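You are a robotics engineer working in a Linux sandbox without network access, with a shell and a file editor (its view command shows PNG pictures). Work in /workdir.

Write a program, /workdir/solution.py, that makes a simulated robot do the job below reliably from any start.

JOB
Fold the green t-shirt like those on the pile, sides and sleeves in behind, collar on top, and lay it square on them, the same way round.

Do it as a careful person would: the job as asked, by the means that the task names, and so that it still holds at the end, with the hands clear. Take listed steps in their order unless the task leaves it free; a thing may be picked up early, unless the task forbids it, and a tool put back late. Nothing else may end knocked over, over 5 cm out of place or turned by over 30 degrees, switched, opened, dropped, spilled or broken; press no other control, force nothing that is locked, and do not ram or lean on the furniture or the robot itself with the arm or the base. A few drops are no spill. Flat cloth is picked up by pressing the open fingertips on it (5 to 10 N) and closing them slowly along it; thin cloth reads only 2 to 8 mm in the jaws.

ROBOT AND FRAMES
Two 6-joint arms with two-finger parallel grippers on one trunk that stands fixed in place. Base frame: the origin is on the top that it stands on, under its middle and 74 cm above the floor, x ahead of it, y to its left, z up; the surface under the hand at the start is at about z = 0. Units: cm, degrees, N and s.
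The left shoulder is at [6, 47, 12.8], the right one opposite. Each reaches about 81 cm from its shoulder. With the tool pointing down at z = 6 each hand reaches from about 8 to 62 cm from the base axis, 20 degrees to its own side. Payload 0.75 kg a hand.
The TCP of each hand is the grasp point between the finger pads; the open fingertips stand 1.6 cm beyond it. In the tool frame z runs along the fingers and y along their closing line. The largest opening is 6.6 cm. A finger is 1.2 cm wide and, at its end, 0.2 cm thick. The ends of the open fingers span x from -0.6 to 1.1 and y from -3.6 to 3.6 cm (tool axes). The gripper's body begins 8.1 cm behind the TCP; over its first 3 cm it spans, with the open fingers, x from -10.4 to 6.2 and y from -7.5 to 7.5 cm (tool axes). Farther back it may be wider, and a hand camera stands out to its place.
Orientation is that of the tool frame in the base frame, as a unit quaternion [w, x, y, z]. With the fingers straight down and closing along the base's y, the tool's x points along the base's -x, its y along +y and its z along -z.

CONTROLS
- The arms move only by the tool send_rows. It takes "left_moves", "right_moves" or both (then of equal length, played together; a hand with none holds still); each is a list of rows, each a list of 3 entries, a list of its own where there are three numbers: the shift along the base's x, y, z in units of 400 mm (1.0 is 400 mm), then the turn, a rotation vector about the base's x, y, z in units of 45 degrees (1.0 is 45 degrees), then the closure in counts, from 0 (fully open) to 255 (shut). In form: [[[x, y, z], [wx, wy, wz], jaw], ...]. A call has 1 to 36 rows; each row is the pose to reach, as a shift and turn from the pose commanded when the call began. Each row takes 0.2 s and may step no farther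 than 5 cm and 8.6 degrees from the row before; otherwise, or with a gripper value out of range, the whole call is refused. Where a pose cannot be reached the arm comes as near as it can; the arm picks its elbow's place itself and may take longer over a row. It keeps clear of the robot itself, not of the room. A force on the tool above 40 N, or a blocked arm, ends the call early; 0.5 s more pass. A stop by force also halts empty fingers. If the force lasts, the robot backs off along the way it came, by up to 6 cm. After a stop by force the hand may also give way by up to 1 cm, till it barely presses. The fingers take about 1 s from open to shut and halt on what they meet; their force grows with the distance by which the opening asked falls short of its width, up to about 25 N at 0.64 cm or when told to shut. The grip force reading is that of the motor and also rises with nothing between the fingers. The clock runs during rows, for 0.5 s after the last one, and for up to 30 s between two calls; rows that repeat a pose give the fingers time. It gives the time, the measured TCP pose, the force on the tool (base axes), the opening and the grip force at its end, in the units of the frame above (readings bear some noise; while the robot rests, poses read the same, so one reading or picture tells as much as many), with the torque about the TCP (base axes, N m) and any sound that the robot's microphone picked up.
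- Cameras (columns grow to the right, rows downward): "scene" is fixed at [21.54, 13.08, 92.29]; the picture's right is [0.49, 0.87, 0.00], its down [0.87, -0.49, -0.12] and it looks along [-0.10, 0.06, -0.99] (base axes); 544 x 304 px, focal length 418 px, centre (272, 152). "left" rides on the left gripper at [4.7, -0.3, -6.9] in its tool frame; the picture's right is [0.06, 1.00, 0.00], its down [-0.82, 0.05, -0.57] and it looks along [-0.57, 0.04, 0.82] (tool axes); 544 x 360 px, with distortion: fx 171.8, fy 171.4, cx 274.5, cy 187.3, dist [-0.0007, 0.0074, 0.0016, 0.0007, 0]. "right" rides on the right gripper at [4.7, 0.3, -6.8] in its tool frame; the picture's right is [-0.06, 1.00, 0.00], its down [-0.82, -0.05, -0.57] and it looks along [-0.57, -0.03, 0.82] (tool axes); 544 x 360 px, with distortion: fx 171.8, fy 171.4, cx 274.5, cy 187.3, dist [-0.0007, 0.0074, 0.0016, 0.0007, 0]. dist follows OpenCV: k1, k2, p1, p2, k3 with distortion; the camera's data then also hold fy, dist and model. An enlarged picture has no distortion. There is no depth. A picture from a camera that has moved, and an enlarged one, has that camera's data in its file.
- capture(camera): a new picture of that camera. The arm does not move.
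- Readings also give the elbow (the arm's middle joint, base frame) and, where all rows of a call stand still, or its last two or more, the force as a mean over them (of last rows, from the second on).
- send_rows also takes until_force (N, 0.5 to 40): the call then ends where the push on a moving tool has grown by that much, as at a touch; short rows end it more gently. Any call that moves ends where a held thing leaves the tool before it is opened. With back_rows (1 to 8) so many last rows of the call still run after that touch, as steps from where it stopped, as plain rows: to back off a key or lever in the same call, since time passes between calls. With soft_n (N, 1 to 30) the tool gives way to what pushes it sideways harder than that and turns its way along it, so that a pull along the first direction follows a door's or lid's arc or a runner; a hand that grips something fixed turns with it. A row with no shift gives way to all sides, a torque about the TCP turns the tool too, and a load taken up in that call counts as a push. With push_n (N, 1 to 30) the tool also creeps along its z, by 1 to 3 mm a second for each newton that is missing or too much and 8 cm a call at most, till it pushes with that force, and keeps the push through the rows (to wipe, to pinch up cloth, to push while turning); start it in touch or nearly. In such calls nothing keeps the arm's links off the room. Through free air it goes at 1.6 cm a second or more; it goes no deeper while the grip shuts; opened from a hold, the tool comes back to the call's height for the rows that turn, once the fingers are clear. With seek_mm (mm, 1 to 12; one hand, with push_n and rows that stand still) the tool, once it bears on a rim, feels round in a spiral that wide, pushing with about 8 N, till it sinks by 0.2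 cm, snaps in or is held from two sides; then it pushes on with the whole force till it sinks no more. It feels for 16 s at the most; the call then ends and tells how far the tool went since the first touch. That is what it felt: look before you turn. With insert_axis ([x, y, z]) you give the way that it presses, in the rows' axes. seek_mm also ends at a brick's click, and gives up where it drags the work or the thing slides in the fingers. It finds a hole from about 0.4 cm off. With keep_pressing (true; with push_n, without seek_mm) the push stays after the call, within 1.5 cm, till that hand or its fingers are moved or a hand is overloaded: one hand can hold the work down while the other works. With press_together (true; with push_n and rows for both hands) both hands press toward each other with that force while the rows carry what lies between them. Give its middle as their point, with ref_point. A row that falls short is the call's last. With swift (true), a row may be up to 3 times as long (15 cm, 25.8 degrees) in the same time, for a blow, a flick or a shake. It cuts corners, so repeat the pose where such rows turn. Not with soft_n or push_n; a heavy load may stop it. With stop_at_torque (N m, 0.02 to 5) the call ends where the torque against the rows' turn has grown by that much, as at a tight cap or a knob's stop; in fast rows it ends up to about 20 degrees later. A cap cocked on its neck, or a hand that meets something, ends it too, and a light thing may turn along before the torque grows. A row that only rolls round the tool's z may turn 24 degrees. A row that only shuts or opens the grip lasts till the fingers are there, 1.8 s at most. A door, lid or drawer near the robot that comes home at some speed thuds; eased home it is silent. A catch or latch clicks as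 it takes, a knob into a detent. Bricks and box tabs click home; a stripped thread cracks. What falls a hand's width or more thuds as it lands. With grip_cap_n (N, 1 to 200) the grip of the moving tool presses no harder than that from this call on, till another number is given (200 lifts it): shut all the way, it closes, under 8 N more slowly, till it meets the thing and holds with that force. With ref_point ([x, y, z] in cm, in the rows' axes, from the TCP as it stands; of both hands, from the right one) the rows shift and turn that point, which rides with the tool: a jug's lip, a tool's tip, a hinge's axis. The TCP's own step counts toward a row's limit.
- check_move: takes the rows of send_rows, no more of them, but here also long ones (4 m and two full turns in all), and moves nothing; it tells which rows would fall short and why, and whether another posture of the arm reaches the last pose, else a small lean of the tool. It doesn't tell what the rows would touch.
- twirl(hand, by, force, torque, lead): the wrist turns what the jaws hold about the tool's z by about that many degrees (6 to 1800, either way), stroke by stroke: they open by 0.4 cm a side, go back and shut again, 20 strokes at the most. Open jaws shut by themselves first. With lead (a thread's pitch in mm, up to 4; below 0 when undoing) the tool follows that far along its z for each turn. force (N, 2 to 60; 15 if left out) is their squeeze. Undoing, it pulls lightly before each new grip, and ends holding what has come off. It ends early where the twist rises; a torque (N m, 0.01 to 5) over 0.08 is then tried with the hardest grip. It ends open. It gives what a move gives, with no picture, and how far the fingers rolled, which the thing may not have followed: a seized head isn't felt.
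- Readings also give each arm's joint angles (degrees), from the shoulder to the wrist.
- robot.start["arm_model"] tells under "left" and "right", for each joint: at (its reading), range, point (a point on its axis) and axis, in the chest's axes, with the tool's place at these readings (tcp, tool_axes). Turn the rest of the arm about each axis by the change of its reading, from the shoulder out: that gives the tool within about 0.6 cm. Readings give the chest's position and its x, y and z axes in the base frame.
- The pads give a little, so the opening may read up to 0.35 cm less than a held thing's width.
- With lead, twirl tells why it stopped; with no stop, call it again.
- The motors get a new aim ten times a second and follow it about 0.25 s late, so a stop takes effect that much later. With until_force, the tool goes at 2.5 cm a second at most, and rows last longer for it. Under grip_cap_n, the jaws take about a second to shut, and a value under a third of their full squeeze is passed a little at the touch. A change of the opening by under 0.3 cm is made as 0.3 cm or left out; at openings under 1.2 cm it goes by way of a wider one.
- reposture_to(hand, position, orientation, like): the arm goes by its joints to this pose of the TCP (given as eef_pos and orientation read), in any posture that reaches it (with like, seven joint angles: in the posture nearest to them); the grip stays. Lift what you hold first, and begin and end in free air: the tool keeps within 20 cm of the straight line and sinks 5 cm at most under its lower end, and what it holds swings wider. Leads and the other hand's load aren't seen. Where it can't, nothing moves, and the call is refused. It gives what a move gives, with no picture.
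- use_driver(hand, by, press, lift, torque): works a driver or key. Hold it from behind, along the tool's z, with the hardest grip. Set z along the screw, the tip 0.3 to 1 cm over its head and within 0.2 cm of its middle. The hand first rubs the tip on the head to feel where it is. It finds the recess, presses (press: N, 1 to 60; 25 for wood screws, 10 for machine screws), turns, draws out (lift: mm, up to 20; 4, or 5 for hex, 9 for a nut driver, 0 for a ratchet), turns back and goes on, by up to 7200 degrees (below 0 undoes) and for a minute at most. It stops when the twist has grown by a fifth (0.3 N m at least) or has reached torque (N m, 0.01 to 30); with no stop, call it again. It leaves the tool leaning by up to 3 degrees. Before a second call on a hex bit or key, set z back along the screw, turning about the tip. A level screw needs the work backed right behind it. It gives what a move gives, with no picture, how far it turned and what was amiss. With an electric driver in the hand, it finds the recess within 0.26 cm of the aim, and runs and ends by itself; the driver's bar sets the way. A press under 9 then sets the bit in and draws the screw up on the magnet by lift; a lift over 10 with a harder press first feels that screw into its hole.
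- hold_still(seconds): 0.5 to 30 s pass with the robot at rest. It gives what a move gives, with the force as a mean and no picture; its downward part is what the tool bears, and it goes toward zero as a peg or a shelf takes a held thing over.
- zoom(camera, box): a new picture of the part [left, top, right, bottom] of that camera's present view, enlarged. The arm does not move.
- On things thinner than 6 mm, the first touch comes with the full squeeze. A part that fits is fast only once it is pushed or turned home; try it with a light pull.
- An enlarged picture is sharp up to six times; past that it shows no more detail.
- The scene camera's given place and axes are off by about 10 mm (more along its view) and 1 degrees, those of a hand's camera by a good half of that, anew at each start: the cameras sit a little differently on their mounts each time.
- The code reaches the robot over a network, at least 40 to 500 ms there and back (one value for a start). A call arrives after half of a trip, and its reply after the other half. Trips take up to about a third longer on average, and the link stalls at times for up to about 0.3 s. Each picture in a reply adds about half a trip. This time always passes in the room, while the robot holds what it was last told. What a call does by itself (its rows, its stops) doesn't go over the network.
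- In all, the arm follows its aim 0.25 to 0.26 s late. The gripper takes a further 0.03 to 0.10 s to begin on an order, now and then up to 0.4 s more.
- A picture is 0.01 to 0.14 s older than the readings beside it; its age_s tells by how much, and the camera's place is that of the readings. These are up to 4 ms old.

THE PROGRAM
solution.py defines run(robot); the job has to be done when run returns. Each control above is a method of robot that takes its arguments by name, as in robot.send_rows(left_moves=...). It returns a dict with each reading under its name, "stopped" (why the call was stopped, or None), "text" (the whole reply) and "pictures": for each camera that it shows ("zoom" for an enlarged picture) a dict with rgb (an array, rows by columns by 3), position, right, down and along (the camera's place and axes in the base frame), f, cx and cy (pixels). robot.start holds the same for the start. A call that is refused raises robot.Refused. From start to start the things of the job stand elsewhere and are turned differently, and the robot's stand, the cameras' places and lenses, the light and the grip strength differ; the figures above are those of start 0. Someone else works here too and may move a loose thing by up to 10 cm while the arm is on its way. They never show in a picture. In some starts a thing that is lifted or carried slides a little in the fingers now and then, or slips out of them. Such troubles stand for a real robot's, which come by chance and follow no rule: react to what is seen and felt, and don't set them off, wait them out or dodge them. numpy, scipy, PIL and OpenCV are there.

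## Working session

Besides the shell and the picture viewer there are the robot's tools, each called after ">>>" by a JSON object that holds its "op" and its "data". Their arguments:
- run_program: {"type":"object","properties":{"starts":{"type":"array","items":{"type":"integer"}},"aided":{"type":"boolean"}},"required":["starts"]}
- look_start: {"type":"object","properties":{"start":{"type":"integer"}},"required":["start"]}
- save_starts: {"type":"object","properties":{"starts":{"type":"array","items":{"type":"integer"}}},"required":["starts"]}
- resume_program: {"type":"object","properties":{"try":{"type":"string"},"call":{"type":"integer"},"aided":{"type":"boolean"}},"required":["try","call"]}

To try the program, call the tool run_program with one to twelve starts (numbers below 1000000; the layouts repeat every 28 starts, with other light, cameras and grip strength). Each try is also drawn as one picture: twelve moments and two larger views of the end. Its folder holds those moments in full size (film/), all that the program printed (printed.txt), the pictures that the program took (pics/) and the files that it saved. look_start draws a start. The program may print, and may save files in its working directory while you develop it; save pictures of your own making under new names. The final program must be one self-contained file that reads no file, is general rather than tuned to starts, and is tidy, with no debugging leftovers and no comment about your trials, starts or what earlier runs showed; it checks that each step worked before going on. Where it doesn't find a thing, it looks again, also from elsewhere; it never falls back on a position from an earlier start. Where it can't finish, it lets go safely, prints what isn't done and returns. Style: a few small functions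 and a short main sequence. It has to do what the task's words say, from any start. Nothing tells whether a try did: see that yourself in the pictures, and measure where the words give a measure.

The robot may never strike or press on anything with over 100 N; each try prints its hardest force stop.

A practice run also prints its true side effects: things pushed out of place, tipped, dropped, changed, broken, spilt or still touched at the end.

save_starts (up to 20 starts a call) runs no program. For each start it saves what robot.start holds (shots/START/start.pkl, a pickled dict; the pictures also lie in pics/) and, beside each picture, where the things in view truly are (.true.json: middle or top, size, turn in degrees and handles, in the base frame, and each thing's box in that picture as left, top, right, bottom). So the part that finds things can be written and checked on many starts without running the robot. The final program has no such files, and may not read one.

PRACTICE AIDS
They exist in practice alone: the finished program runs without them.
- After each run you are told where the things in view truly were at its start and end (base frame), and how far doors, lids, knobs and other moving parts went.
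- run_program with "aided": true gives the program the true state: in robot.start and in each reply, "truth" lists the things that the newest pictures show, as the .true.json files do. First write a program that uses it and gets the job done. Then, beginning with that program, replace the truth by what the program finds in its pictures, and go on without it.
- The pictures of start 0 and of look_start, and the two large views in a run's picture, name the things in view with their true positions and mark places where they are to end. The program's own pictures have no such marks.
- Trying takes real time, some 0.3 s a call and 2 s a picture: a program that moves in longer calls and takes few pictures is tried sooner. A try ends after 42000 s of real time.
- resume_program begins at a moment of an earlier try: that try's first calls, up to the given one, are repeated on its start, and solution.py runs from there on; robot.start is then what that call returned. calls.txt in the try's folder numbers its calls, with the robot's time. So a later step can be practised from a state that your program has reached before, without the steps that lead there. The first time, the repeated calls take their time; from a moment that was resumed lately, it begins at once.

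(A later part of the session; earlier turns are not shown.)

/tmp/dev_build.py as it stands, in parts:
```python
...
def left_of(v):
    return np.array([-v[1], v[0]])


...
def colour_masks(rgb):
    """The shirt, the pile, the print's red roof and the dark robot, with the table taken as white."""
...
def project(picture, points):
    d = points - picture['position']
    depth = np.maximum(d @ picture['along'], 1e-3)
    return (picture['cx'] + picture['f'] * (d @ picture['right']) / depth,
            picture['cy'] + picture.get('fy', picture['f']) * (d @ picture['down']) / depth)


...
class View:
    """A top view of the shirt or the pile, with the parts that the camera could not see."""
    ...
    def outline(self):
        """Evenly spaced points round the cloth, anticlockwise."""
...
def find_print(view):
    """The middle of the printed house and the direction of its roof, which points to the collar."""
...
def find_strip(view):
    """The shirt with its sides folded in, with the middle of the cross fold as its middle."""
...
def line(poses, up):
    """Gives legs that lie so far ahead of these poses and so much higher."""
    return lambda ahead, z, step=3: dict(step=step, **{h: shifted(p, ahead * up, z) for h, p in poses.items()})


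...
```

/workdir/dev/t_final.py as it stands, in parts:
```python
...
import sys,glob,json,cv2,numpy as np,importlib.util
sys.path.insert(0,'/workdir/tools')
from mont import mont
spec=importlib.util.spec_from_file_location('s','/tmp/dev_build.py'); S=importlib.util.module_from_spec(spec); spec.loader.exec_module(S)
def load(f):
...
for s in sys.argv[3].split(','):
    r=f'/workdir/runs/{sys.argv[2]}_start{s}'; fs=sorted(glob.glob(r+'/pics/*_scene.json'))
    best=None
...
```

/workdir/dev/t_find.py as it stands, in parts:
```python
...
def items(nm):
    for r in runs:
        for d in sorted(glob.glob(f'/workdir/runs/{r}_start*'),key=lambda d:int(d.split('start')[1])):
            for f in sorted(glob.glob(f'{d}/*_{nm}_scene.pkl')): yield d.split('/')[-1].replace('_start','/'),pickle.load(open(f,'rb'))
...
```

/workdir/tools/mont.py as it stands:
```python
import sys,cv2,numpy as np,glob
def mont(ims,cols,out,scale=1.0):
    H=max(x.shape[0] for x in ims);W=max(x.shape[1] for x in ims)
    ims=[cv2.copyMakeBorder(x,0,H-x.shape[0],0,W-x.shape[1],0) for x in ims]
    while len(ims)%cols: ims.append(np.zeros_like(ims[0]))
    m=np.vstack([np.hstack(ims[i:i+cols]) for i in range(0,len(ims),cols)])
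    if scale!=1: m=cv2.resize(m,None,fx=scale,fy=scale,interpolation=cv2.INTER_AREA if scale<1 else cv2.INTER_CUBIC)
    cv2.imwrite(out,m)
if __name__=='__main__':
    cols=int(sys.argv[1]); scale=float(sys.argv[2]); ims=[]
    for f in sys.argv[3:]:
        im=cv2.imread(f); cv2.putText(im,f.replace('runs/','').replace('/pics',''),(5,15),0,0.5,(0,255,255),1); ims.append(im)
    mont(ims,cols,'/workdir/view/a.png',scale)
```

View /workdir/runs/024_start308/film.png

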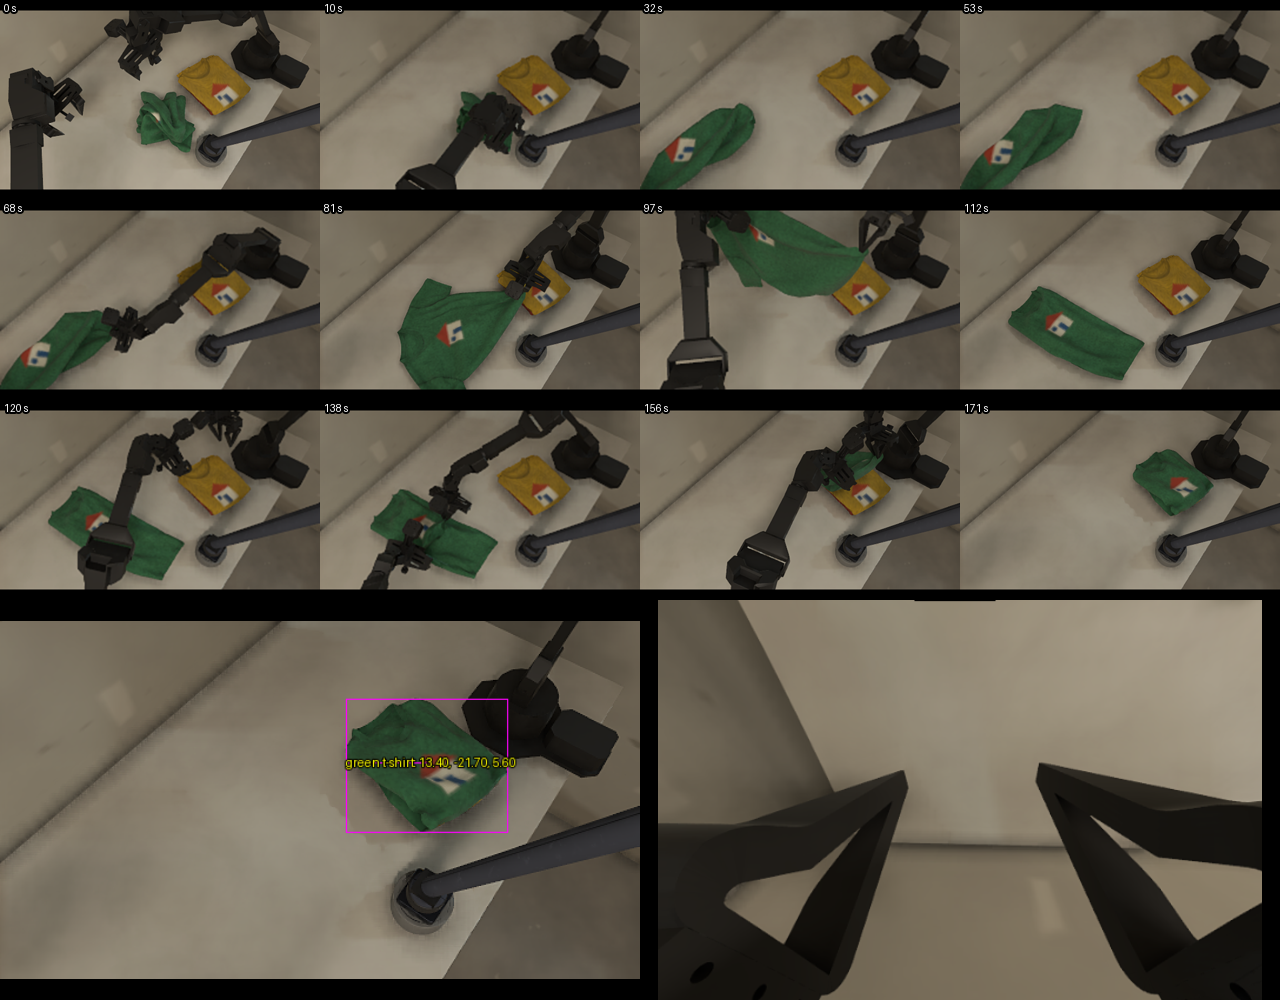

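```bash
cd /workdir; cat > dev/t_strips.py <<'EOF'
"""t_strips.py out runs...: the last strip picture of each try in the strip's frame, with measures"""
import sys,glob,json,cv2,numpy as np,importlib.util
sys.path.insert(0,'/workdir/tools')
from mont import mont
spec=importlib.util.spec_from_file_location('s','/tmp/dev_build.py'); S=importlib.util.module_from_spec(spec); spec.loader.exec_module(S)
def load(f):
    p={k:(np.array(v,float) if isinstance(v,list) else v) for k,v in json.load(open(f)).items()}
    p['rgb']=cv2.imread(f[:-4]+'png')[...,::-1].copy(); p.update(S.colour_masks(p['rgb'])); return p
ims=[];K=7
for r in sys.argv[2:]:
    fs=sorted(glob.glob(r+'/pics/*_scene.json')); got=[]
    for f in fs[3:]:
        p=load(f); v=S.View(p,'shirt',1)
        try: o=S.find_strip(v)
        except Exception: continue
        if 42<o.length<52 and 17<o.width<26: got.append((f,p,v,o))
    if not got: continue
    f,p,v,o=got[-1]; up=o.up; lf=S.left_of(up); q=(v.outline()-o.middle)@np.array([up,lf]).T
    house=S.find_print(v)[0]
    mid=q[abs(q[:,1])<8]; front=mid[mid[:,0]>0]; 
    neck=np.median(front[abs(front[:,1])<2.5,0]); 
    print(r[5:],len(got),'len %.1f w %.1f | collar end p85 %.1f centre %.1f  hem %.1f'%(o.length,o.width,np.percentile(front[:,0],85),neck,np.median(mid[mid[:,0]<0,0])),'print aside %.1f'%((house-o.middle)@lf))
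    a,b=np.mgrid[28:-26:54*K*1j,14:-14:28*K*1j]
    u,w=S.project(p,np.dstack([o.middle+a[...,None]*up+b[...,None]*lf,np.full(a.shape,1.0)]))
    im=cv2.remap(np.ascontiguousarray(p['rgb'][...,::-1]),u.astype(np.float32),w.astype(np.float32),cv2.INTER_CUBIC)
    im=np.clip(im*(190/np.percentile(p['rgb'],90))*1.25,0,255).astype(np.uint8)
    for z in (0,24.5): cv2.line(im,(0,int((28-z)*K)),(20,int((28-z)*K)),(0,0,255),1)
    cv2.putText(im,r.split('start')[1],(4,14),0,.5,(0,0,255),1); ims.append(im)
mont(ims,8,sys.argv[1])
EOF
python3 dev/t_strips.py view/strips.png runs/023_start* runs/024_start*; python3 dev/t_final.py view/e23.png 023 282,283,285,287,289,292,293,294,296,298,304,305;  python3 dev/t_final.py view/e24.png 024 308,309,314,316,318,319,325,329,330,331,335
```

```text
023_start282 4 len 46.4 w 19.2 | collar end p85 24.3 centre 23.4  hem -21.7 print aside -0.7
023_start283 4 len 49.0 w 19.7 | collar end p85 24.8 centre 23.8  hem -23.5 print aside -0.2
023_start285 4 len 48.1 w 19.9 | collar end p85 25.3 centre 24.3  hem -22.0 print aside -0.4
023_start287 4 len 48.0 w 19.0 | collar end p85 24.3 centre 23.3  hem -22.8 print aside -0.3
023_start289 6 len 45.4 w 19.5 | collar end p85 24.0 centre 23.0  hem -20.0 print aside 0.8
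023_start292 4 len 48.3 w 19.9 | collar end p85 24.5 centre 23.6  hem -23.0 print aside -0.3
023_start293 4 len 48.6 w 19.7 | collar end p85 24.7 centre 23.8  hem -23.2 print aside -0.2
023_start294 4 len 47.7 w 19.7 | collar end p85 24.7 centre 23.9  hem -22.6 print aside -0.6
023_start296 4 len 48.5 w 18.8 | collar end p85 25.1 centre 24.4  hem -22.2 print aside -0.0
023_start298 7 len 46.8 w 18.7 | collar end p85 24.7 centre 23.5  hem -21.0 print aside 0.8
023_start304 4 len 48.4 w 19.3 | collar end p85 24.8 centre 23.6  hem -22.9 print aside -0.4
023_start305 4 len 48.1 w 19.2 | collar end p85 24.1 centre 23.2  hem -23.3 print aside 0.2
024_start308 4 len 48.5 w 19.2 | collar end p85 24.5 centre 23.6  hem -22.8 print aside -0.2
024_start309 4 len 47.9 w 19.3 | collar end p85 24.4 centre 23.4  hem -22.6 print aside -1.0
024_start314 7 len 46.0 w 21.5 | collar end p85 24.7 centre 24.0  hem -20.7 print aside 0.0
024_start316 4 len 48.1 w 19.2 | collar end p85 24.7 centre 23.6  hem -23.0 print aside -0.4
024_start318 4 len 48.8 w 19.2 | collar end p85 24.8 centre 23.7  hem -22.9 print aside 0.7
024_start319 4 len 49.0 w 21.3 | collar end p85 24.6 centre 23.6  hem -23.2 print aside 0.3
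024_start325 4 len 47.7 w 20.2 | collar end p85 24.5 centre 23.5  hem -22.6 print aside 0.9
024_start329 4 len 47.1 w 19.3 | collar end p85 24.6 centre 23.7  hem -21.8 print aside -0.7
024_start330 5 len 45.8 w 18.9 | collar end p85 24.2 centre 23.5  hem -20.5 print aside -1.4
024_start331 4 len 49.1 w 20.0 | collar end p85 25.0 centre 24.6  hem -22.6 print aside -1.9
024_start335 4 len 48.0 w 19.5 | collar end p85 24.7 centre 23.6  hem -22.5 print aside -0.8
282 L 2 pile 23.3x20.6 shirt 24.9x20.8 turn   5 out 1.0 | beyond edges: front  0.3 back  0.8  shoulders L  1.9 R -0.6  rear L  0.0 R -0.0
283 L 3 pile 24.4x21.3 shirt 24.3x21.0 turn   4 out 0.9 | beyond edges: front -1.8 back  1.3  shoulders L  1.7 R -1.1  rear L  0.2 R -0.7
285 L 5 pile 24.4x21.1 shirt 25.8x21.5 turn  -5 out 0.7 | beyond edges: front -0.7 back  1.9  shoulders L -0.3 R  1.3  rear L  0.3 R -0.2
287 L 7 pile 23.2x20.2 shirt 25.4x20.4 turn  -7 out 0.5 | beyond edges: front  0.5 back  1.0  shoulders L -0.4 R  0.8  rear L -0.2 R -0.9
289 L 9 pile 23.5x20.6 shirt 25.9x20.9 turn   4 out 1.6 | beyond edges: front  1.3 back  0.8  shoulders L  1.9 R  0.3  rear L -0.0 R -0.8
292 L12 pile 24.2x21.0 shirt 24.9x21.2 turn   1 out 0.6 | beyond edges: front  0.1 back  0.4  shoulders L  0.5 R  0.1  rear L -0.1 R  0.1
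293 L13 pile 23.9x20.8 shirt 24.6x20.9 turn   3 out 0.6 | beyond edges: front -0.4 back  0.7  shoulders L  1.1 R -0.3  rear L -0.4 R -0.5
294 L14 pile 23.5x20.5 shirt 25.4x21.1 turn   2 out 0.6 | beyond edges: front  0.6 back  1.0  shoulders L  1.0 R  0.3  rear L -0.4 R -0.2
296 L16 pile 23.6x20.7 shirt 26.0x20.5 turn   4 out 0.4 | beyond edges: front  1.7 back  0.3  shoulders L  1.2 R -1.2  rear L  0.0 R -0.4
298 L18 pile 23.1x20.8 shirt 24.5x20.4 turn  -1 out 1.2 | beyond edges: front -0.3 back  0.3  shoulders L  0.3 R -0.2  rear L -0.5 R -0.4
304 L24 pile 23.9x21.1 shirt 25.8x20.6 turn  -4 out 1.0 | beyond edges: front  0.8 back  0.9  shoulders L  0.5 R  0.2  rear L  0.5 R -1.4
305 L25 pile 21.9x20.6 shirt 22.1x17.8 turn -17 out 4.0 | beyond edges: front -1.2 back -4.6  shoulders L  1.6 R -1.8  rear L -0.9 R -3.6
308 L 0 pile 23.4x21.3 shirt 26.3x22.1 turn   2 out 0.7 | beyond edges: front  2.5 back -0.0  shoulders L  0.9 R -0.5  rear L  1.1 R  0.2
309 L 1 pile 23.4x20.8 shirt 24.8x19.9 turn   4 out 1.2 | beyond edges: front -0.5 back  1.7  shoulders L  2.4 R -1.7  rear L  0.8 R -1.8
314 L 6 pile 23.9x21.2 shirt 27.2x22.5 turn   2 out 1.0 | beyond edges: front  2.3 back  0.5  shoulders L  1.7 R -0.4  rear L  1.1 R  0.2
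316 L 8 pile 23.5x20.9 shirt 24.0x20.6 turn  -2 out 0.5 | beyond edges: front -0.0 back  0.3  shoulders L -0.2 R  0.5  rear L -0.6 R -0.4
318 L10 pile 23.7x20.8 shirt 24.2x21.0 turn   4 out 0.8 | beyond edges: front  0.5 back -0.2  shoulders L -0.2 R  1.5  rear L -2.1 R  1.2
319 L11 pile 23.6x21.3 shirt 24.5x22.0 turn   1 out 1.2 | beyond edges: front -0.2 back  0.7  shoulders L  0.5 R  1.2  rear L -0.7 R  0.7
325 L17 pile 23.4x20.5 shirt 23.3x21.8 turn   2 out 0.5 | beyond edges: front -0.6 back  0.1  shoulders L  2.0 R -0.5  rear L  1.1 R -0.2
329 L21 pile 23.1x20.2 shirt 24.7x20.2 turn   4 out 1.0 | beyond edges: front  0.3 back  0.8  shoulders L  1.7 R -0.8  rear L  0.3 R -0.5
330 L22 pile 23.1x20.7 shirt 25.4x20.6 turn  -3 out 0.8 | beyond edges: front  1.1 back  0.7  shoulders L  0.3 R -0.1  rear L  0.0 R -1.5
331 L23 pile 23.9x20.9 shirt 25.8x22.0 turn  -2 out 1.9 | beyond edges: front  0.8 back  0.7  shoulders L  0.9 R  1.3  rear L -0.2 R  0.1
335 L27 pile 23.4x20.7 shirt 25.4x21.0 turn   0 out 0.9 | beyond edges: front  0.6 back  1.1  shoulders L  0.2 R  1.4  rear L -0.9 R  0.2
```

View /workdir/view/strips.png

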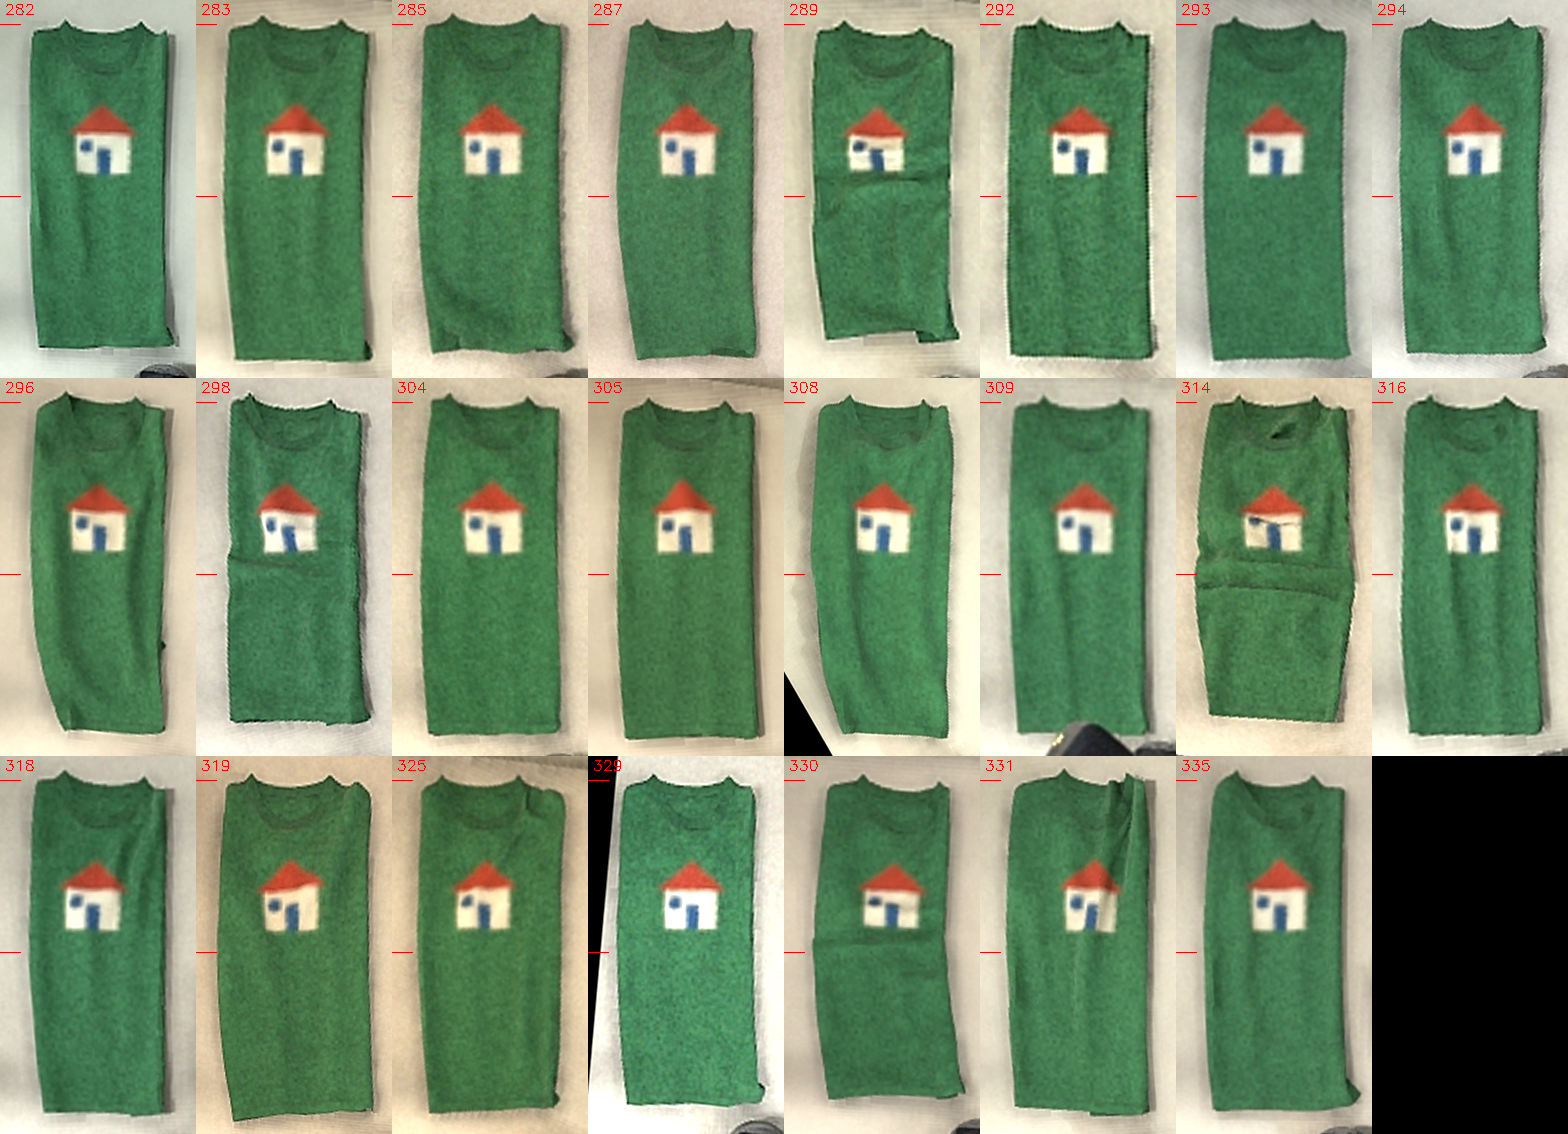

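View /workdir/view/e24.png

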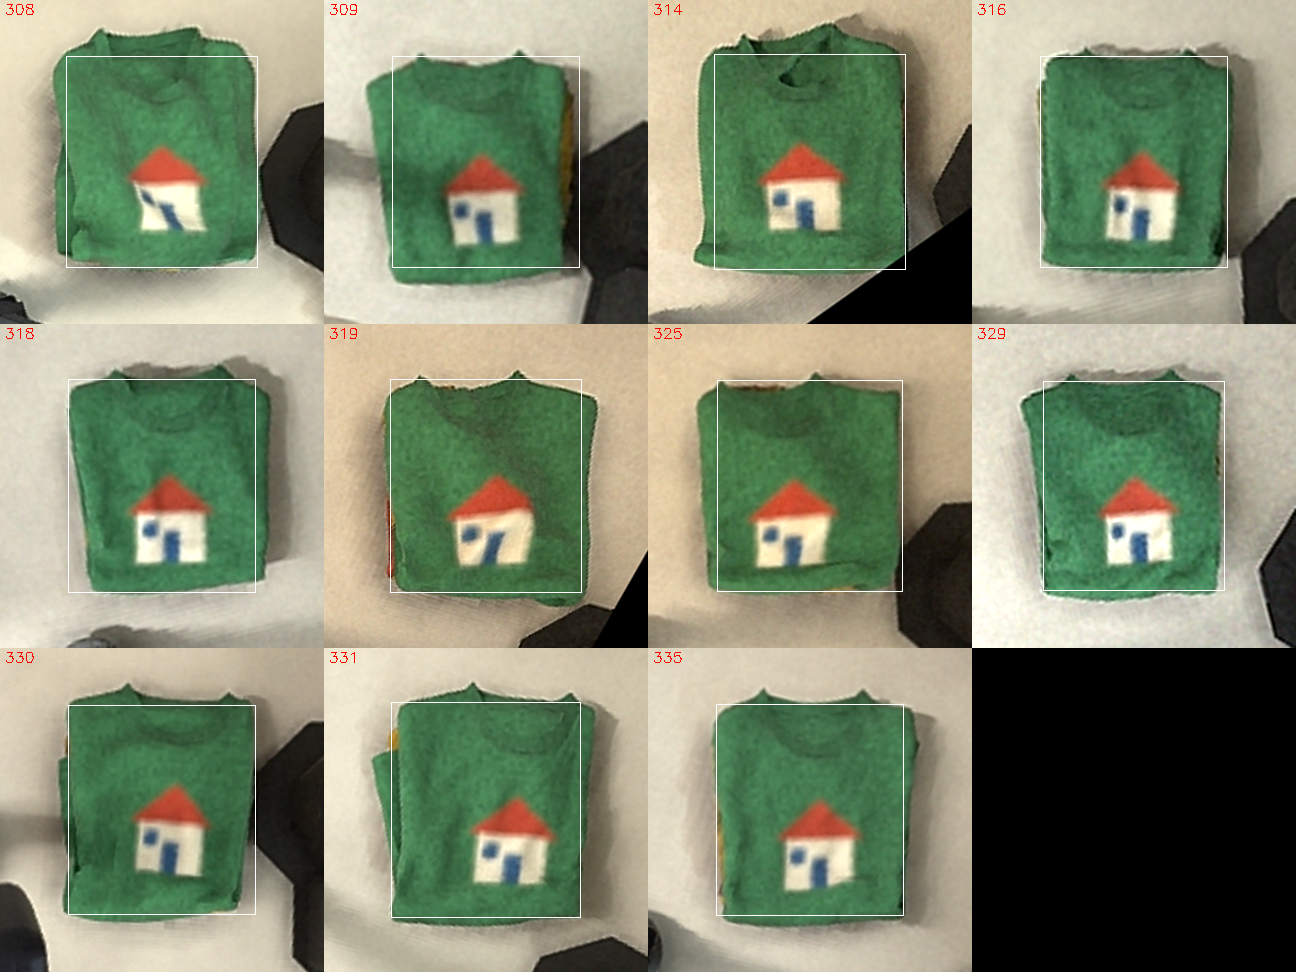

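```bash
cd /workdir; python3 - <<'EOF'
import glob,re,ast
for r in sorted(glob.glob('runs/01[89]_*')+glob.glob('runs/02[0-2]_*')):
    try: t=open(r+'/printed.txt').read()
    except: continue
    g=[l for l in t.splitlines() if 'GRASP' in l and 'left' in l and 'right' in l]
    out=[]
    for l in g:
        try:
            d=ast.literal_eval(l[l.index('{'):]); out.append('%.2f/%.2f z %.1f/%.1f'%(d['left'][2],d['right'][2],d['left'][1][2],d['right'][1][2]))
        except Exception as e: out.append('?')
    m=re.search(r'RESULT.*length=(?:np.float64\()?([\d.]+).*width=(?:np.float64\()?([\d.]+)',t)
    one=[l for l in t.splitlines() if 'GRASP' in l and not('left' in l and 'right' in l)]
    o=[l.split(',')[-1].strip(' )}') for l in one]
    print(r[5:], o, out, (m[1][:4],m[2][:4]) if m else '')
EOF
```

```text
018_start0 [] [] 
018_start10 [] [] 
018_start11 [] [] 
018_start14 [] [] 
018_start25 [] [] 
018_start27 [] [] 
018_start28 [] [] 
018_start35 [] [] 
018_start36 [] [] 
018_start7 [] [] 
018_start8 [] [] 
018_start9 [] [] 
019_start30 [] [] 
019_start31 [] [] 
019_start33 [] [] 
019_start34 [] [] 
019_start37 [] [] 
019_start38 [] [] 
019_start40 [] [] 
019_start41 [] [] 
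019_start42 [] [] 
019_start49 [] [] 
019_start50 [] [] 
019_start63 [] [] 
020_start29 [] [] 
020_start32 [] [] 
020_start39 [] [] 
020_start45 [] [] 
020_start53 [] [] 
020_start55 [] [] 
020_start59 [] [] 
020_start64 [] [] 
020_start66 [] [] 
020_start70 [] [] 
020_start77 [] [] 
020_start91 [] [] 
021_start105 [] [] 
021_start119 [] [] 
021_start51 [] [] 
021_start54 [] [] 
021_start60 [] [] 
021_start67 [] [] 
021_start73 [] [] 
021_start81 [] [] 
021_start83 [] [] 
021_start92 [] [] 
021_start94 [] [] 
021_start98 [] [] 
022_start109 [] [] 
022_start122 [] [] 
022_start126 [] [] 
022_start154 [] [] 
022_start52 [] [] 
022_start56 [] [] 
022_start57 [] [] 
022_start61 [] [] 
022_start78 [] [] 
022_start79 [] [] 
022_start82 [] [] 
022_start95 [] [] 
```

```bash
cd /workdir; python3 tools/mont.py 4 0.72 runs/024_start308/pics/{093_scene,102_left,103_right,120_scene}.png runs/024_start314/pics/{086_left,087_right,095_scene,112_scene,129_scene,138_left,139_right,155_scene}.png; cat runs/024_start308/pics/102_left.json; ls runs/024_start308/film
```

```text
{"position": [27.67, 29.43, 8.94], "right": [0.9818, 0.1884, -0.0253], "down": [0.1074, -0.4402, 0.8915], "along": [0.1568, -0.8778, -0.4525], "f": 171.8, "cx": 274.5, "cy": 187.3, "fy": 171.4, "dist": [-0.0007, 0.0074, 0.0016, 0.0007, 0], "model": "radial", "age_s": 0.109}00_0s.png
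01_10s.png
02_32s.png
03_53s.png
04_68s.png
05_81s.png
06_97s.png
07_112s.png
08_120s.png
09_138s.png
10_156s.png
11_171s.png
```

```bash
cd /workdir; ls runs/022_start57; cat runs/022_start57/printed.txt | cut -c1-260; cat src/z_dbg.py src/y_variants.py
```

```text
002_run_left.pkl
003_run_right.pkl
004_foldlengthwise.survey_scene.pkl
006_takesleeve.survey_scene.pkl
009_pinch.lineup_left.pkl
012_pinch.lineup_left.pkl
017_hang_scene.pkl
020_takehem.survey_scene.pkl
023_pinch.lineup_right.pkl
026_pinch.lineup_right.pkl
033_takeshoulder.survey_scene.pkl
036_pinch.lineup_left.pkl
039_pinch.lineup_left.pkl
043_sidehang_scene.pkl
048_foldlengthwise.survey_scene.pkl
049_layonpile_scene.pkl
050_layonpile.survey_scene.pkl
053_hoveroverpile.lineup_left.pkl
054_hoveroverpile.lineup_right.pkl
057_takestrip.survey_scene.pkl
061_pinch.lineup_left.pkl
062_pinch.lineup_right.pkl
066_pinch.lineup_left.pkl
067_pinch.lineup_right.pkl
073_lifted_scene.pkl
076_flipped_scene.pkl
080_slid_scene.pkl
082_front_scene.pkl
084_edge_scene.pkl
086_ride_scene.pkl
090_placed_scene.pkl
095_end_scene.pkl
096_checkresult.survey_scene.pkl
calls.txt
film
film.png
log.txt
pics
printed.txt
solution.py

# ---------------------------------------------------------------- development only
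import os, pickle, time
STRAINS = []
def say(*a):
    with open('log.txt', 'a') as f: print(*a, file=f)
def snap(arms, camera, name):
    arms.robot.label = name; arms.robot.capture(camera=camera)
class Logged:
    def __init__(s, robot):
        s.r, s.start, s.Refused, s.n, s.t0, s.label, s.arms = robot, robot.start, robot.Refused, 0, time.time(), None, None
        s.reading = {k: v for k, v in robot.start.items() if k != 'pictures'}; s.truth = {}
    def note(s, what, o, t):
        s.n += 1; msg = f"#{s.n} {what} t={o.get('time')} real={time.time()-t:.0f}/{time.time()-s.t0:.0f}"
        if 'rows' in what:
            s.reading = {k: v for k, v in o.items() if k != 'pictures'}
            for h in s.last:
                at = read_pose(o, h, s.last[h][3])
                msg += f" | {h[0]} {s.last[h].round(1).tolist()} err={(at-s.last[h]).round(1).tolist()} F={o[h+'_wrist_force']} w={o[h+'_gripper_width']}"
        for l in o['text'].split('\n'):
            if any(k in l for k in ('out of reach', 'stopped', 'sound', 'heard', 'left the', 'slip', 'short', 'leant')): msg += '\n    !! ' + l
        s.truth.update({k: x for x in o.get('truth') or [] for k in ('green', 'yellow') if k in x['name']})
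        g = [x for x in o.get('truth') or [] if 'green' in x['name']]
        if g and 'rows' in what: g = g[0]; msg += f"\n      own={g.get('own_corners')} neck={g.get('neck')}"
        say(msg); return o
    def send_rows(s, **k):
        t = time.time(); n = len(k.get('left_moves') or k['right_moves']); return s.note(f'{stage()} rows={n}', s.r.send_rows(**k), t)
    def check_move(s, **k):
        t = time.time(); return s.note('check', s.r.check_move(**k), t)
    def capture(s, camera):
        t = time.time(); o = s.note('cap ' + camera, s.r.capture(camera=camera), t)
        name = s.label or stage(); s.label = None
        pickle.dump(dict(pic=o['pictures'][camera], truth=o.get('truth'), reading=s.reading, n=s.n), open(f'{s.n:03d}_{name}_{camera}.pkl', 'wb'))
        return o
    def __getattr__(s, k): return getattr(s.r, k)
def stage():
    import sys
    f = sys._getframe(); names = []
    while f: names.append(f.f_code.co_name); f = f.f_back
    names = [n for n in names if n not in ('stage', 'send_rows', 'capture', 'move', 'picture', 'run', '_run', '<module>', 'set_jaws') and n in globals()]
    return '.'.join(names[::-1][-2:]).replace('_', '') or 'run'
_moves = Arms.moves
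def _logged_moves(self, rows):
    self.robot.last = rows[-1]; return _moves(self, rows)
Arms.moves = _logged_moves
def start_id(robot):
    for i in range(30):
        s = pickle.load(open(f'/workdir/shots/{i}/start.pkl', 'rb'))
        if np.allclose(s['pictures']['scene']['position'], robot.start['pictures']['scene']['position'], atol=0.05): return i
_run = run
def run(robot):
    sid = int(os.getcwd().split('start')[-1]) if 'start' in os.getcwd() else start_id(robot)
    v = VARIANTS.get(sid, {}); globals().update(v); say('START', sid, v)
    try: _run(Logged(robot))
    except Exception:
        import traceback; say(traceback.format_exc()); raise

VARIANTS = {}
```

View /workdir/view/a.png

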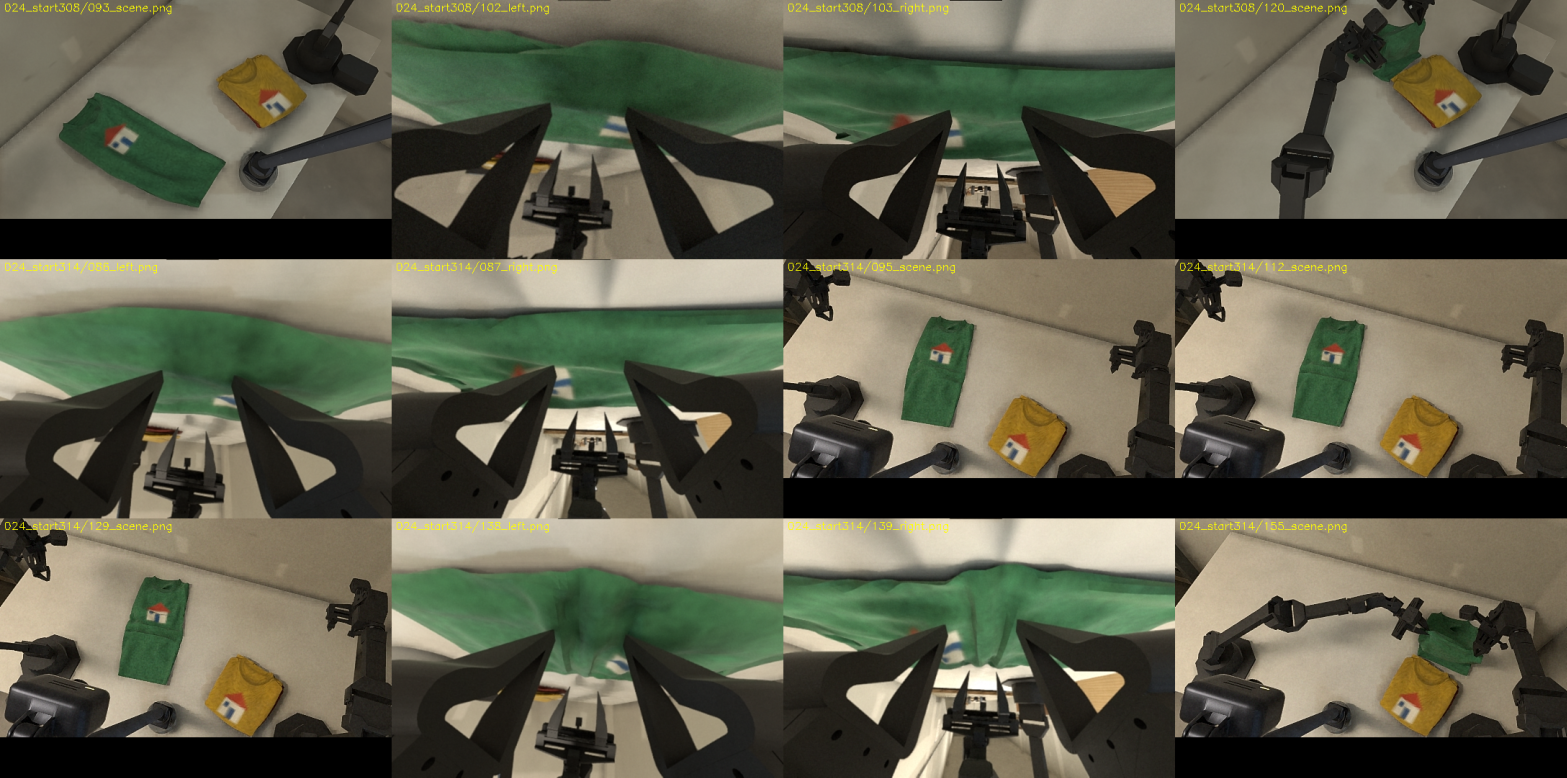

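```bash
cd /workdir; python3 - <<'EOF'
import glob,re,ast
for r in sorted(glob.glob('runs/01[5-9]_*')+glob.glob('runs/02[0-2]_*')):
    try: t=open(r+'/log.txt').read()
    except: continue
    g=[l for l in t.splitlines() if 'GRASP' in l and 'left' in l and 'right' in l]
    out=[]
    for l in g:
        try:
            d=ast.literal_eval(l[l.index('{'):]); out.append('%.2f/%.2f z %.1f/%.1f'%(d['left'][2],d['right'][2],d['left'][1][2],d['right'][1][2]))
        except Exception as e: out.append('?')
    m=re.search(r'RESULT.*length=(?:np.float64\()?([\d.]+).*width=(?:np.float64\()?([\d.]+)',t)
    one=[l for l in t.splitlines() if 'GRASP' in l and not('left' in l and 'right' in l)]
    o=[l.split(',')[-1].strip(' )}') for l in one]
    sid=int(r.split('start')[1])
    print(r[5:],'L',sid%28, ' '.join(o), out, (m[1][:4],m[2][:4]) if m else '')
EOF
```

```text
015_start1 L 1 0.36 0.36 0.22 ['0.36/0.46 z -0.1/0.5'] 
015_start10 L 10 0.67 0.55 0.44 ['0.72/0.70 z 0.1/0.5'] 
015_start14 L 14 0.43 0.36 0.43 ['0.48/0.36 z 0.4/-0.3'] 
015_start22 L 22 0.38 0.48 0.32 ['0.29/0.64 z -0.4/-0.8'] 
015_start23 L 23 0.43 0.54 0.5 ['0.43/0.43 z 0.2/0.1'] 
015_start25 L 25 0.4 0.45 0.42 ['0.80/0.47 z 0.7/-0.0'] 
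015_start27 L 27 0.44 0.42 0.4 ['0.48/0.36 z 0.2/0.2'] 
015_start3 L 3 0.36 0.4 0.32 [] 
015_start4 L 4 0.4 0.32 0.48 ['0.72/0.44 z 0.3/0.6'] 
015_start5 L 5 0.56 0.52 0.36 ['0.44/0.40 z 0.7/0.3'] 
015_start7 L 7 0.49 0.55 0.51 ['0.46/0.47 z 0.2/0.6'] 
015_start9 L 9 0.38 0.4 0.4 ['0.65/0.70 z 0.1/-0.2'] 
016_start0 L 0 0.45 0.23 [] 
016_start1 L 1 0.36 0.43 0.0 0.34 ['0.34/0.24 z 0.0/0.2'] 
016_start10 L 10 0.65 0.55 0.46 ['0.49/0.51 z -0.2/0.3'] 
016_start12 L 12 0.42 0.37 0.56 ['0.61/0.77 z 0.0/0.4', '0.70/0.65 z -0.1/0.4'] 
016_start13 L 13 0.44 0.33 0.31 ['0.63/0.46 z -0.0/-0.4'] 
016_start2 L 2 0.44 0.35 0.4 ['0.62/0.59 z 0.1/0.9', '0.22/0.44 z -0.1/0.8'] 
016_start21 L 21 0.51 0.44 0.46 ['0.41/0.00 z 0.1/0.4'] 
016_start22 L 22 0.38 0.35 0.29 ['0.35/0.22 z -0.4/-0.3'] 
016_start3 L 3 0.38 0.44 0.4 ['0.54/0.32 z 0.4/0.6'] 
016_start6 L 6 0.42 0.42 0.39 ['0.26/0.00 z 0.5/-0.7'] 
016_start8 L 8 0.46 0.46 0.38 ['0.35/0.35 z 0.3/-0.6'] 
016_start9 L 9 0.43 0.36 0.42 ['0.21/0.38 z 0.0/0.4'] 
017_start1 L 1 0.38 0.36 0.34 ['0.67/0.79 z 0.0/0.5'] 
017_start12 L 12 0.56 0.44 0.31 ['0.70/0.73 z -0.0/0.4'] 
017_start13 L 13 0.44 0.37 0.45 ['0.76/0.64 z -0.1/-0.3'] 
017_start14 L 14 0.43 0.41 0.34 [] 
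017_start2 L 2 0.44 0.33 0.44 ['0.77/0.62 z 0.1/0.8'] 
017_start22 L 22 0.42 0.42 0.22 ['0.22/0.74 z -0.4/-0.5'] 
017_start27 L 27 0.38 0.64 0.48 [] 
017_start3 L 3 0.36 0.38 0.5 ['0.68/0.62 z 0.5/1.1'] 
017_start5 L 5 0.64 0.44 0.36 ['0.64/0.56 z 0.6/0.3'] 
017_start6 L 6 0.6 0.49 0.42 ['0.62/0.62 z 0.5/-0.4'] 
017_start8 L 8 0.41 0.32 0.67 [] 
017_start9 L 9 0.43 0.4 0.4 ['0.61/0.60 z 0.1/0.1'] 
018_start0 L 0 0.4 0.33 0.5 ['0.72/0.70 z -0.2/0.3'] 
018_start10 L 10 0.67 0.51 0.46 ['0.72/0.82 z 0.1/0.5'] 
018_start11 L 11 0.42 0.3 0.52 ['0.64/0.60 z 0.3/-0.4'] 
018_start14 L 14 0.43 0.38 0.43 ['0.72/0.36 z 0.4/-0.1', '0.67/0.46 z 0.4/-0.1'] 
018_start25 L 25 0.35 0.6 0.35 0.4 [] 
018_start27 L 27 0.44 0.64 0.68 0.34 0.28 0.5 ['0.78/0.58 z 0.2/0.3'] 
018_start28 L 0 0.4 0.66 0.31 0.29 [] 
018_start35 L 7 0.42 0.62 0.32 0.44 0.21 [] 
018_start36 L 8 0.59 0.36 0.46 0.54 ['0.39/0.65 z 0.2/-0.2', '0.59/0.59 z 0.2/-0.2'] 
018_start7 L 7 0.42 0.63 0.38 0.44 ['0.68/0.65 z 0.1/0.6'] 
018_start8 L 8 0.61 0.61 0.78 0.2 0.41 [] 
018_start9 L 9 0.43 0.65 0.46 0.34 ['0.65/0.42 z 0.1/0.1', '0.78/0.58 z 0.1/0.1'] 
019_start30 L 2 0.58 0.41 0.38 ['0.60/0.67 z 0.1/0.8'] 
019_start31 L 3 0.35 0.41 0.32 ['0.75/0.58 z 0.5/1.0'] 
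019_start33 L 5 0.55 0.36 0.36 ['0.67/0.63 z 0.6/0.3'] 
019_start34 L 6 0.43 0.54 0.41 ['0.62/0.54 z 0.5/-0.5'] 
019_start37 L 9 0.42 0.63 0.61 0.46 0.34 ['0.65/0.84 z 0.1/0.1'] 
019_start38 L 10 0.44 0.67 0.41 0.41 ['0.67/0.70 z 0.1/0.5'] 
019_start40 L 12 0.43 0.4 0.4 ['0.63/0.56 z -0.0/0.5'] 
019_start41 L 13 0.38 0.64 0.31 0.41 ['0.64/0.63 z -0.1/-0.3'] 
019_start42 L 14 0.4 0.34 0.43 ['0.80/0.45 z 0.4/-0.1'] 
019_start49 L 21 0.36 0.6 0.43 0.38 ['0.60/0.58 z 0.0/0.6'] 
019_start50 L 22 0.41 0.62 0.38 0.24 ['0.43/0.74 z -0.4/-0.4', '0.67/0.58 z -0.4/-0.5'] 
019_start63 L 7 0.43 0.59 0.69 0.36 0.33 ['0.73/0.66 z 0.1/0.5'] 
020_start29 L 1 0.39 0.45 0.39 ['0.72/0.63 z 0.1/0.5'] 
020_start32 L 4 0.34 0.46 0.42 ['0.78/0.67 z 0.5/0.5'] 
020_start39 L 11 0.43 0.4 0.34 ['0.78/0.66 z 0.4/-0.5'] ('24.9', '20.5')
020_start45 L 17 0.52 0.44 0.44 ['0.63/0.52 z 0.4/0.5'] ('24.0', '19.1')
020_start53 L 25 0.48 0.63 0.44 0.41 ['0.59/0.55 z 0.5/-0.1'] 
020_start55 L 27 0.43 0.46 0.36 ['0.71/0.57 z 0.2/0.3'] ('23.7', '19.0')
020_start59 L 3 0.5 0.61 0.61 0.43 0.32 ['0.61/0.32 z 0.5/1.0', '0.65/0.72 z 0.5/1.0'] 
020_start64 L 8 0.45 0.38 0.43 ['0.65/0.61 z 0.2/-0.2'] ('24.4', '21.5')
020_start66 L 10 0.45 0.41 0.47 ['0.65/0.63 z 0.1/0.5'] ('23.9', '21.2')
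020_start70 L 14 0.46 0.61 0.57 0.72 ['0.68/0.51 z 0.4/-0.1'] ('24.0', '20.0')
020_start77 L 21 0.39 0.39 0.42 ['0.70/0.73 z 0.1/0.5'] ('24.4', '20.9')
020_start91 L 7 0.43 0.42 0.45 ['0.67/0.62 z 0.1/0.5'] ('25.1', '19.7')
021_start105 L 21 0.51 0.51 0.43 ['0.62/0.59 z 0.1/0.5'] ('25.2', '21.2')
021_start119 L 7 0.36 0.44 0.44 ['0.60/0.76 z 0.1/0.6'] ('25.5', '21.2')
021_start51 L 23 0.36 0.4 0.4 ['0.68/0.60 z 0.2/0.2'] ('24.5', '20.8')
021_start54 L 26 0.43 0.35 0.31 ['0.59/0.55 z 0.4/1.1'] ('24.7', '19.7')
021_start60 L 4 0.38 0.29 0.32 ['0.61/0.42 z 0.5/0.6', '0.73/0.59 z 0.5/0.5'] ('24.6', '20.6')
021_start67 L 11 0.49 0.42 0.34 ['0.61/0.53 z 0.3/-0.3'] ('24.8', '21.2')
021_start73 L 17 0.37 0.34 0.34 ['0.53/0.62 z 0.4/0.5'] ('24.0', '21.0')
021_start81 L 25 0.35 0.45 0.32 ['0.73/0.73 z 0.5/-0.0'] ('25.2', '24.1')
021_start83 L 27 0.44 0.37 0.34 ['0.58/0.75 z 0.2/0.3'] ('24.2', '20.0')
021_start92 L 8 0.42 0.33 0.4 ['0.44/0.68 z 0.0/-0.4', '0.48/0.68 z 0.1/-0.4'] ('25.9', '21.2')
021_start94 L 10 0.6 0.34 0.34 ['0.60/0.62 z 0.1/0.5'] ('25.0', '21.4')
021_start98 L 14 0.64 0.51 0.53 ['0.66/0.44 z 0.4/-0.1', '0.75/0.68 z 0.4/-0.1'] ('26.1', '14.5')
022_start109 L 25 0.39 0.6 0.42 0.52 ['0.57/0.65 z 0.5/-0.1'] ('24.8', '22.4')
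022_start122 L 10 0.46 0.66 0.59 0.46 0.36 ['0.66/0.59 z 0.1/0.5'] ('24.8', '19.8')
022_start126 L 14 0.39 0.48 0.42 ['0.66/0.69 z 0.4/-0.1'] ('24.7', '20.9')
022_start154 L 14 0.51 0.3 0.45 ['0.54/0.36 z 0.4/-0.2', '0.72/0.63 z 0.4/-0.2'] ('25.0', '20.4')
022_start52 L 24 0.42 0.42 0.53 ['0.65/0.53 z -0.1/-0.1'] ('25.5', '20.3')
022_start56 L 0 0.37 0.63 0.48 0.41 ['0.63/0.74 z -0.1/0.2'] ('25.1', '20.5')
022_start57 L 1 0.42 0.41 0.27 ['0.58/0.70 z 0.1/0.5'] ('24.0', '20.9')
022_start61 L 5 0.43 0.61 0.58 0.46 ['0.76/0.70 z 0.6/0.3'] ('24.7', '20.5')
022_start78 L 22 0.53 0.61 0.34 0.38 ['0.61/0.80 z -0.4/-0.5'] ('25.2', '21.1')
022_start79 L 23 0.42 0.42 0.44 ['0.59/0.59 z 0.2/0.2'] ('24.7', '19.3')
022_start82 L 26 0.4 0.33 0.44 ['0.44/0.33 z 0.3/1.1', '0.62/0.42 z 0.3/1.1', '0.59/0.66 z 0.3/1.0'] ('25.8', '20.7')
022_start95 L 11 0.4 0.4 0.32 ['0.64/0.82 z 0.3/-0.4'] ('24.9', '19.9')
```

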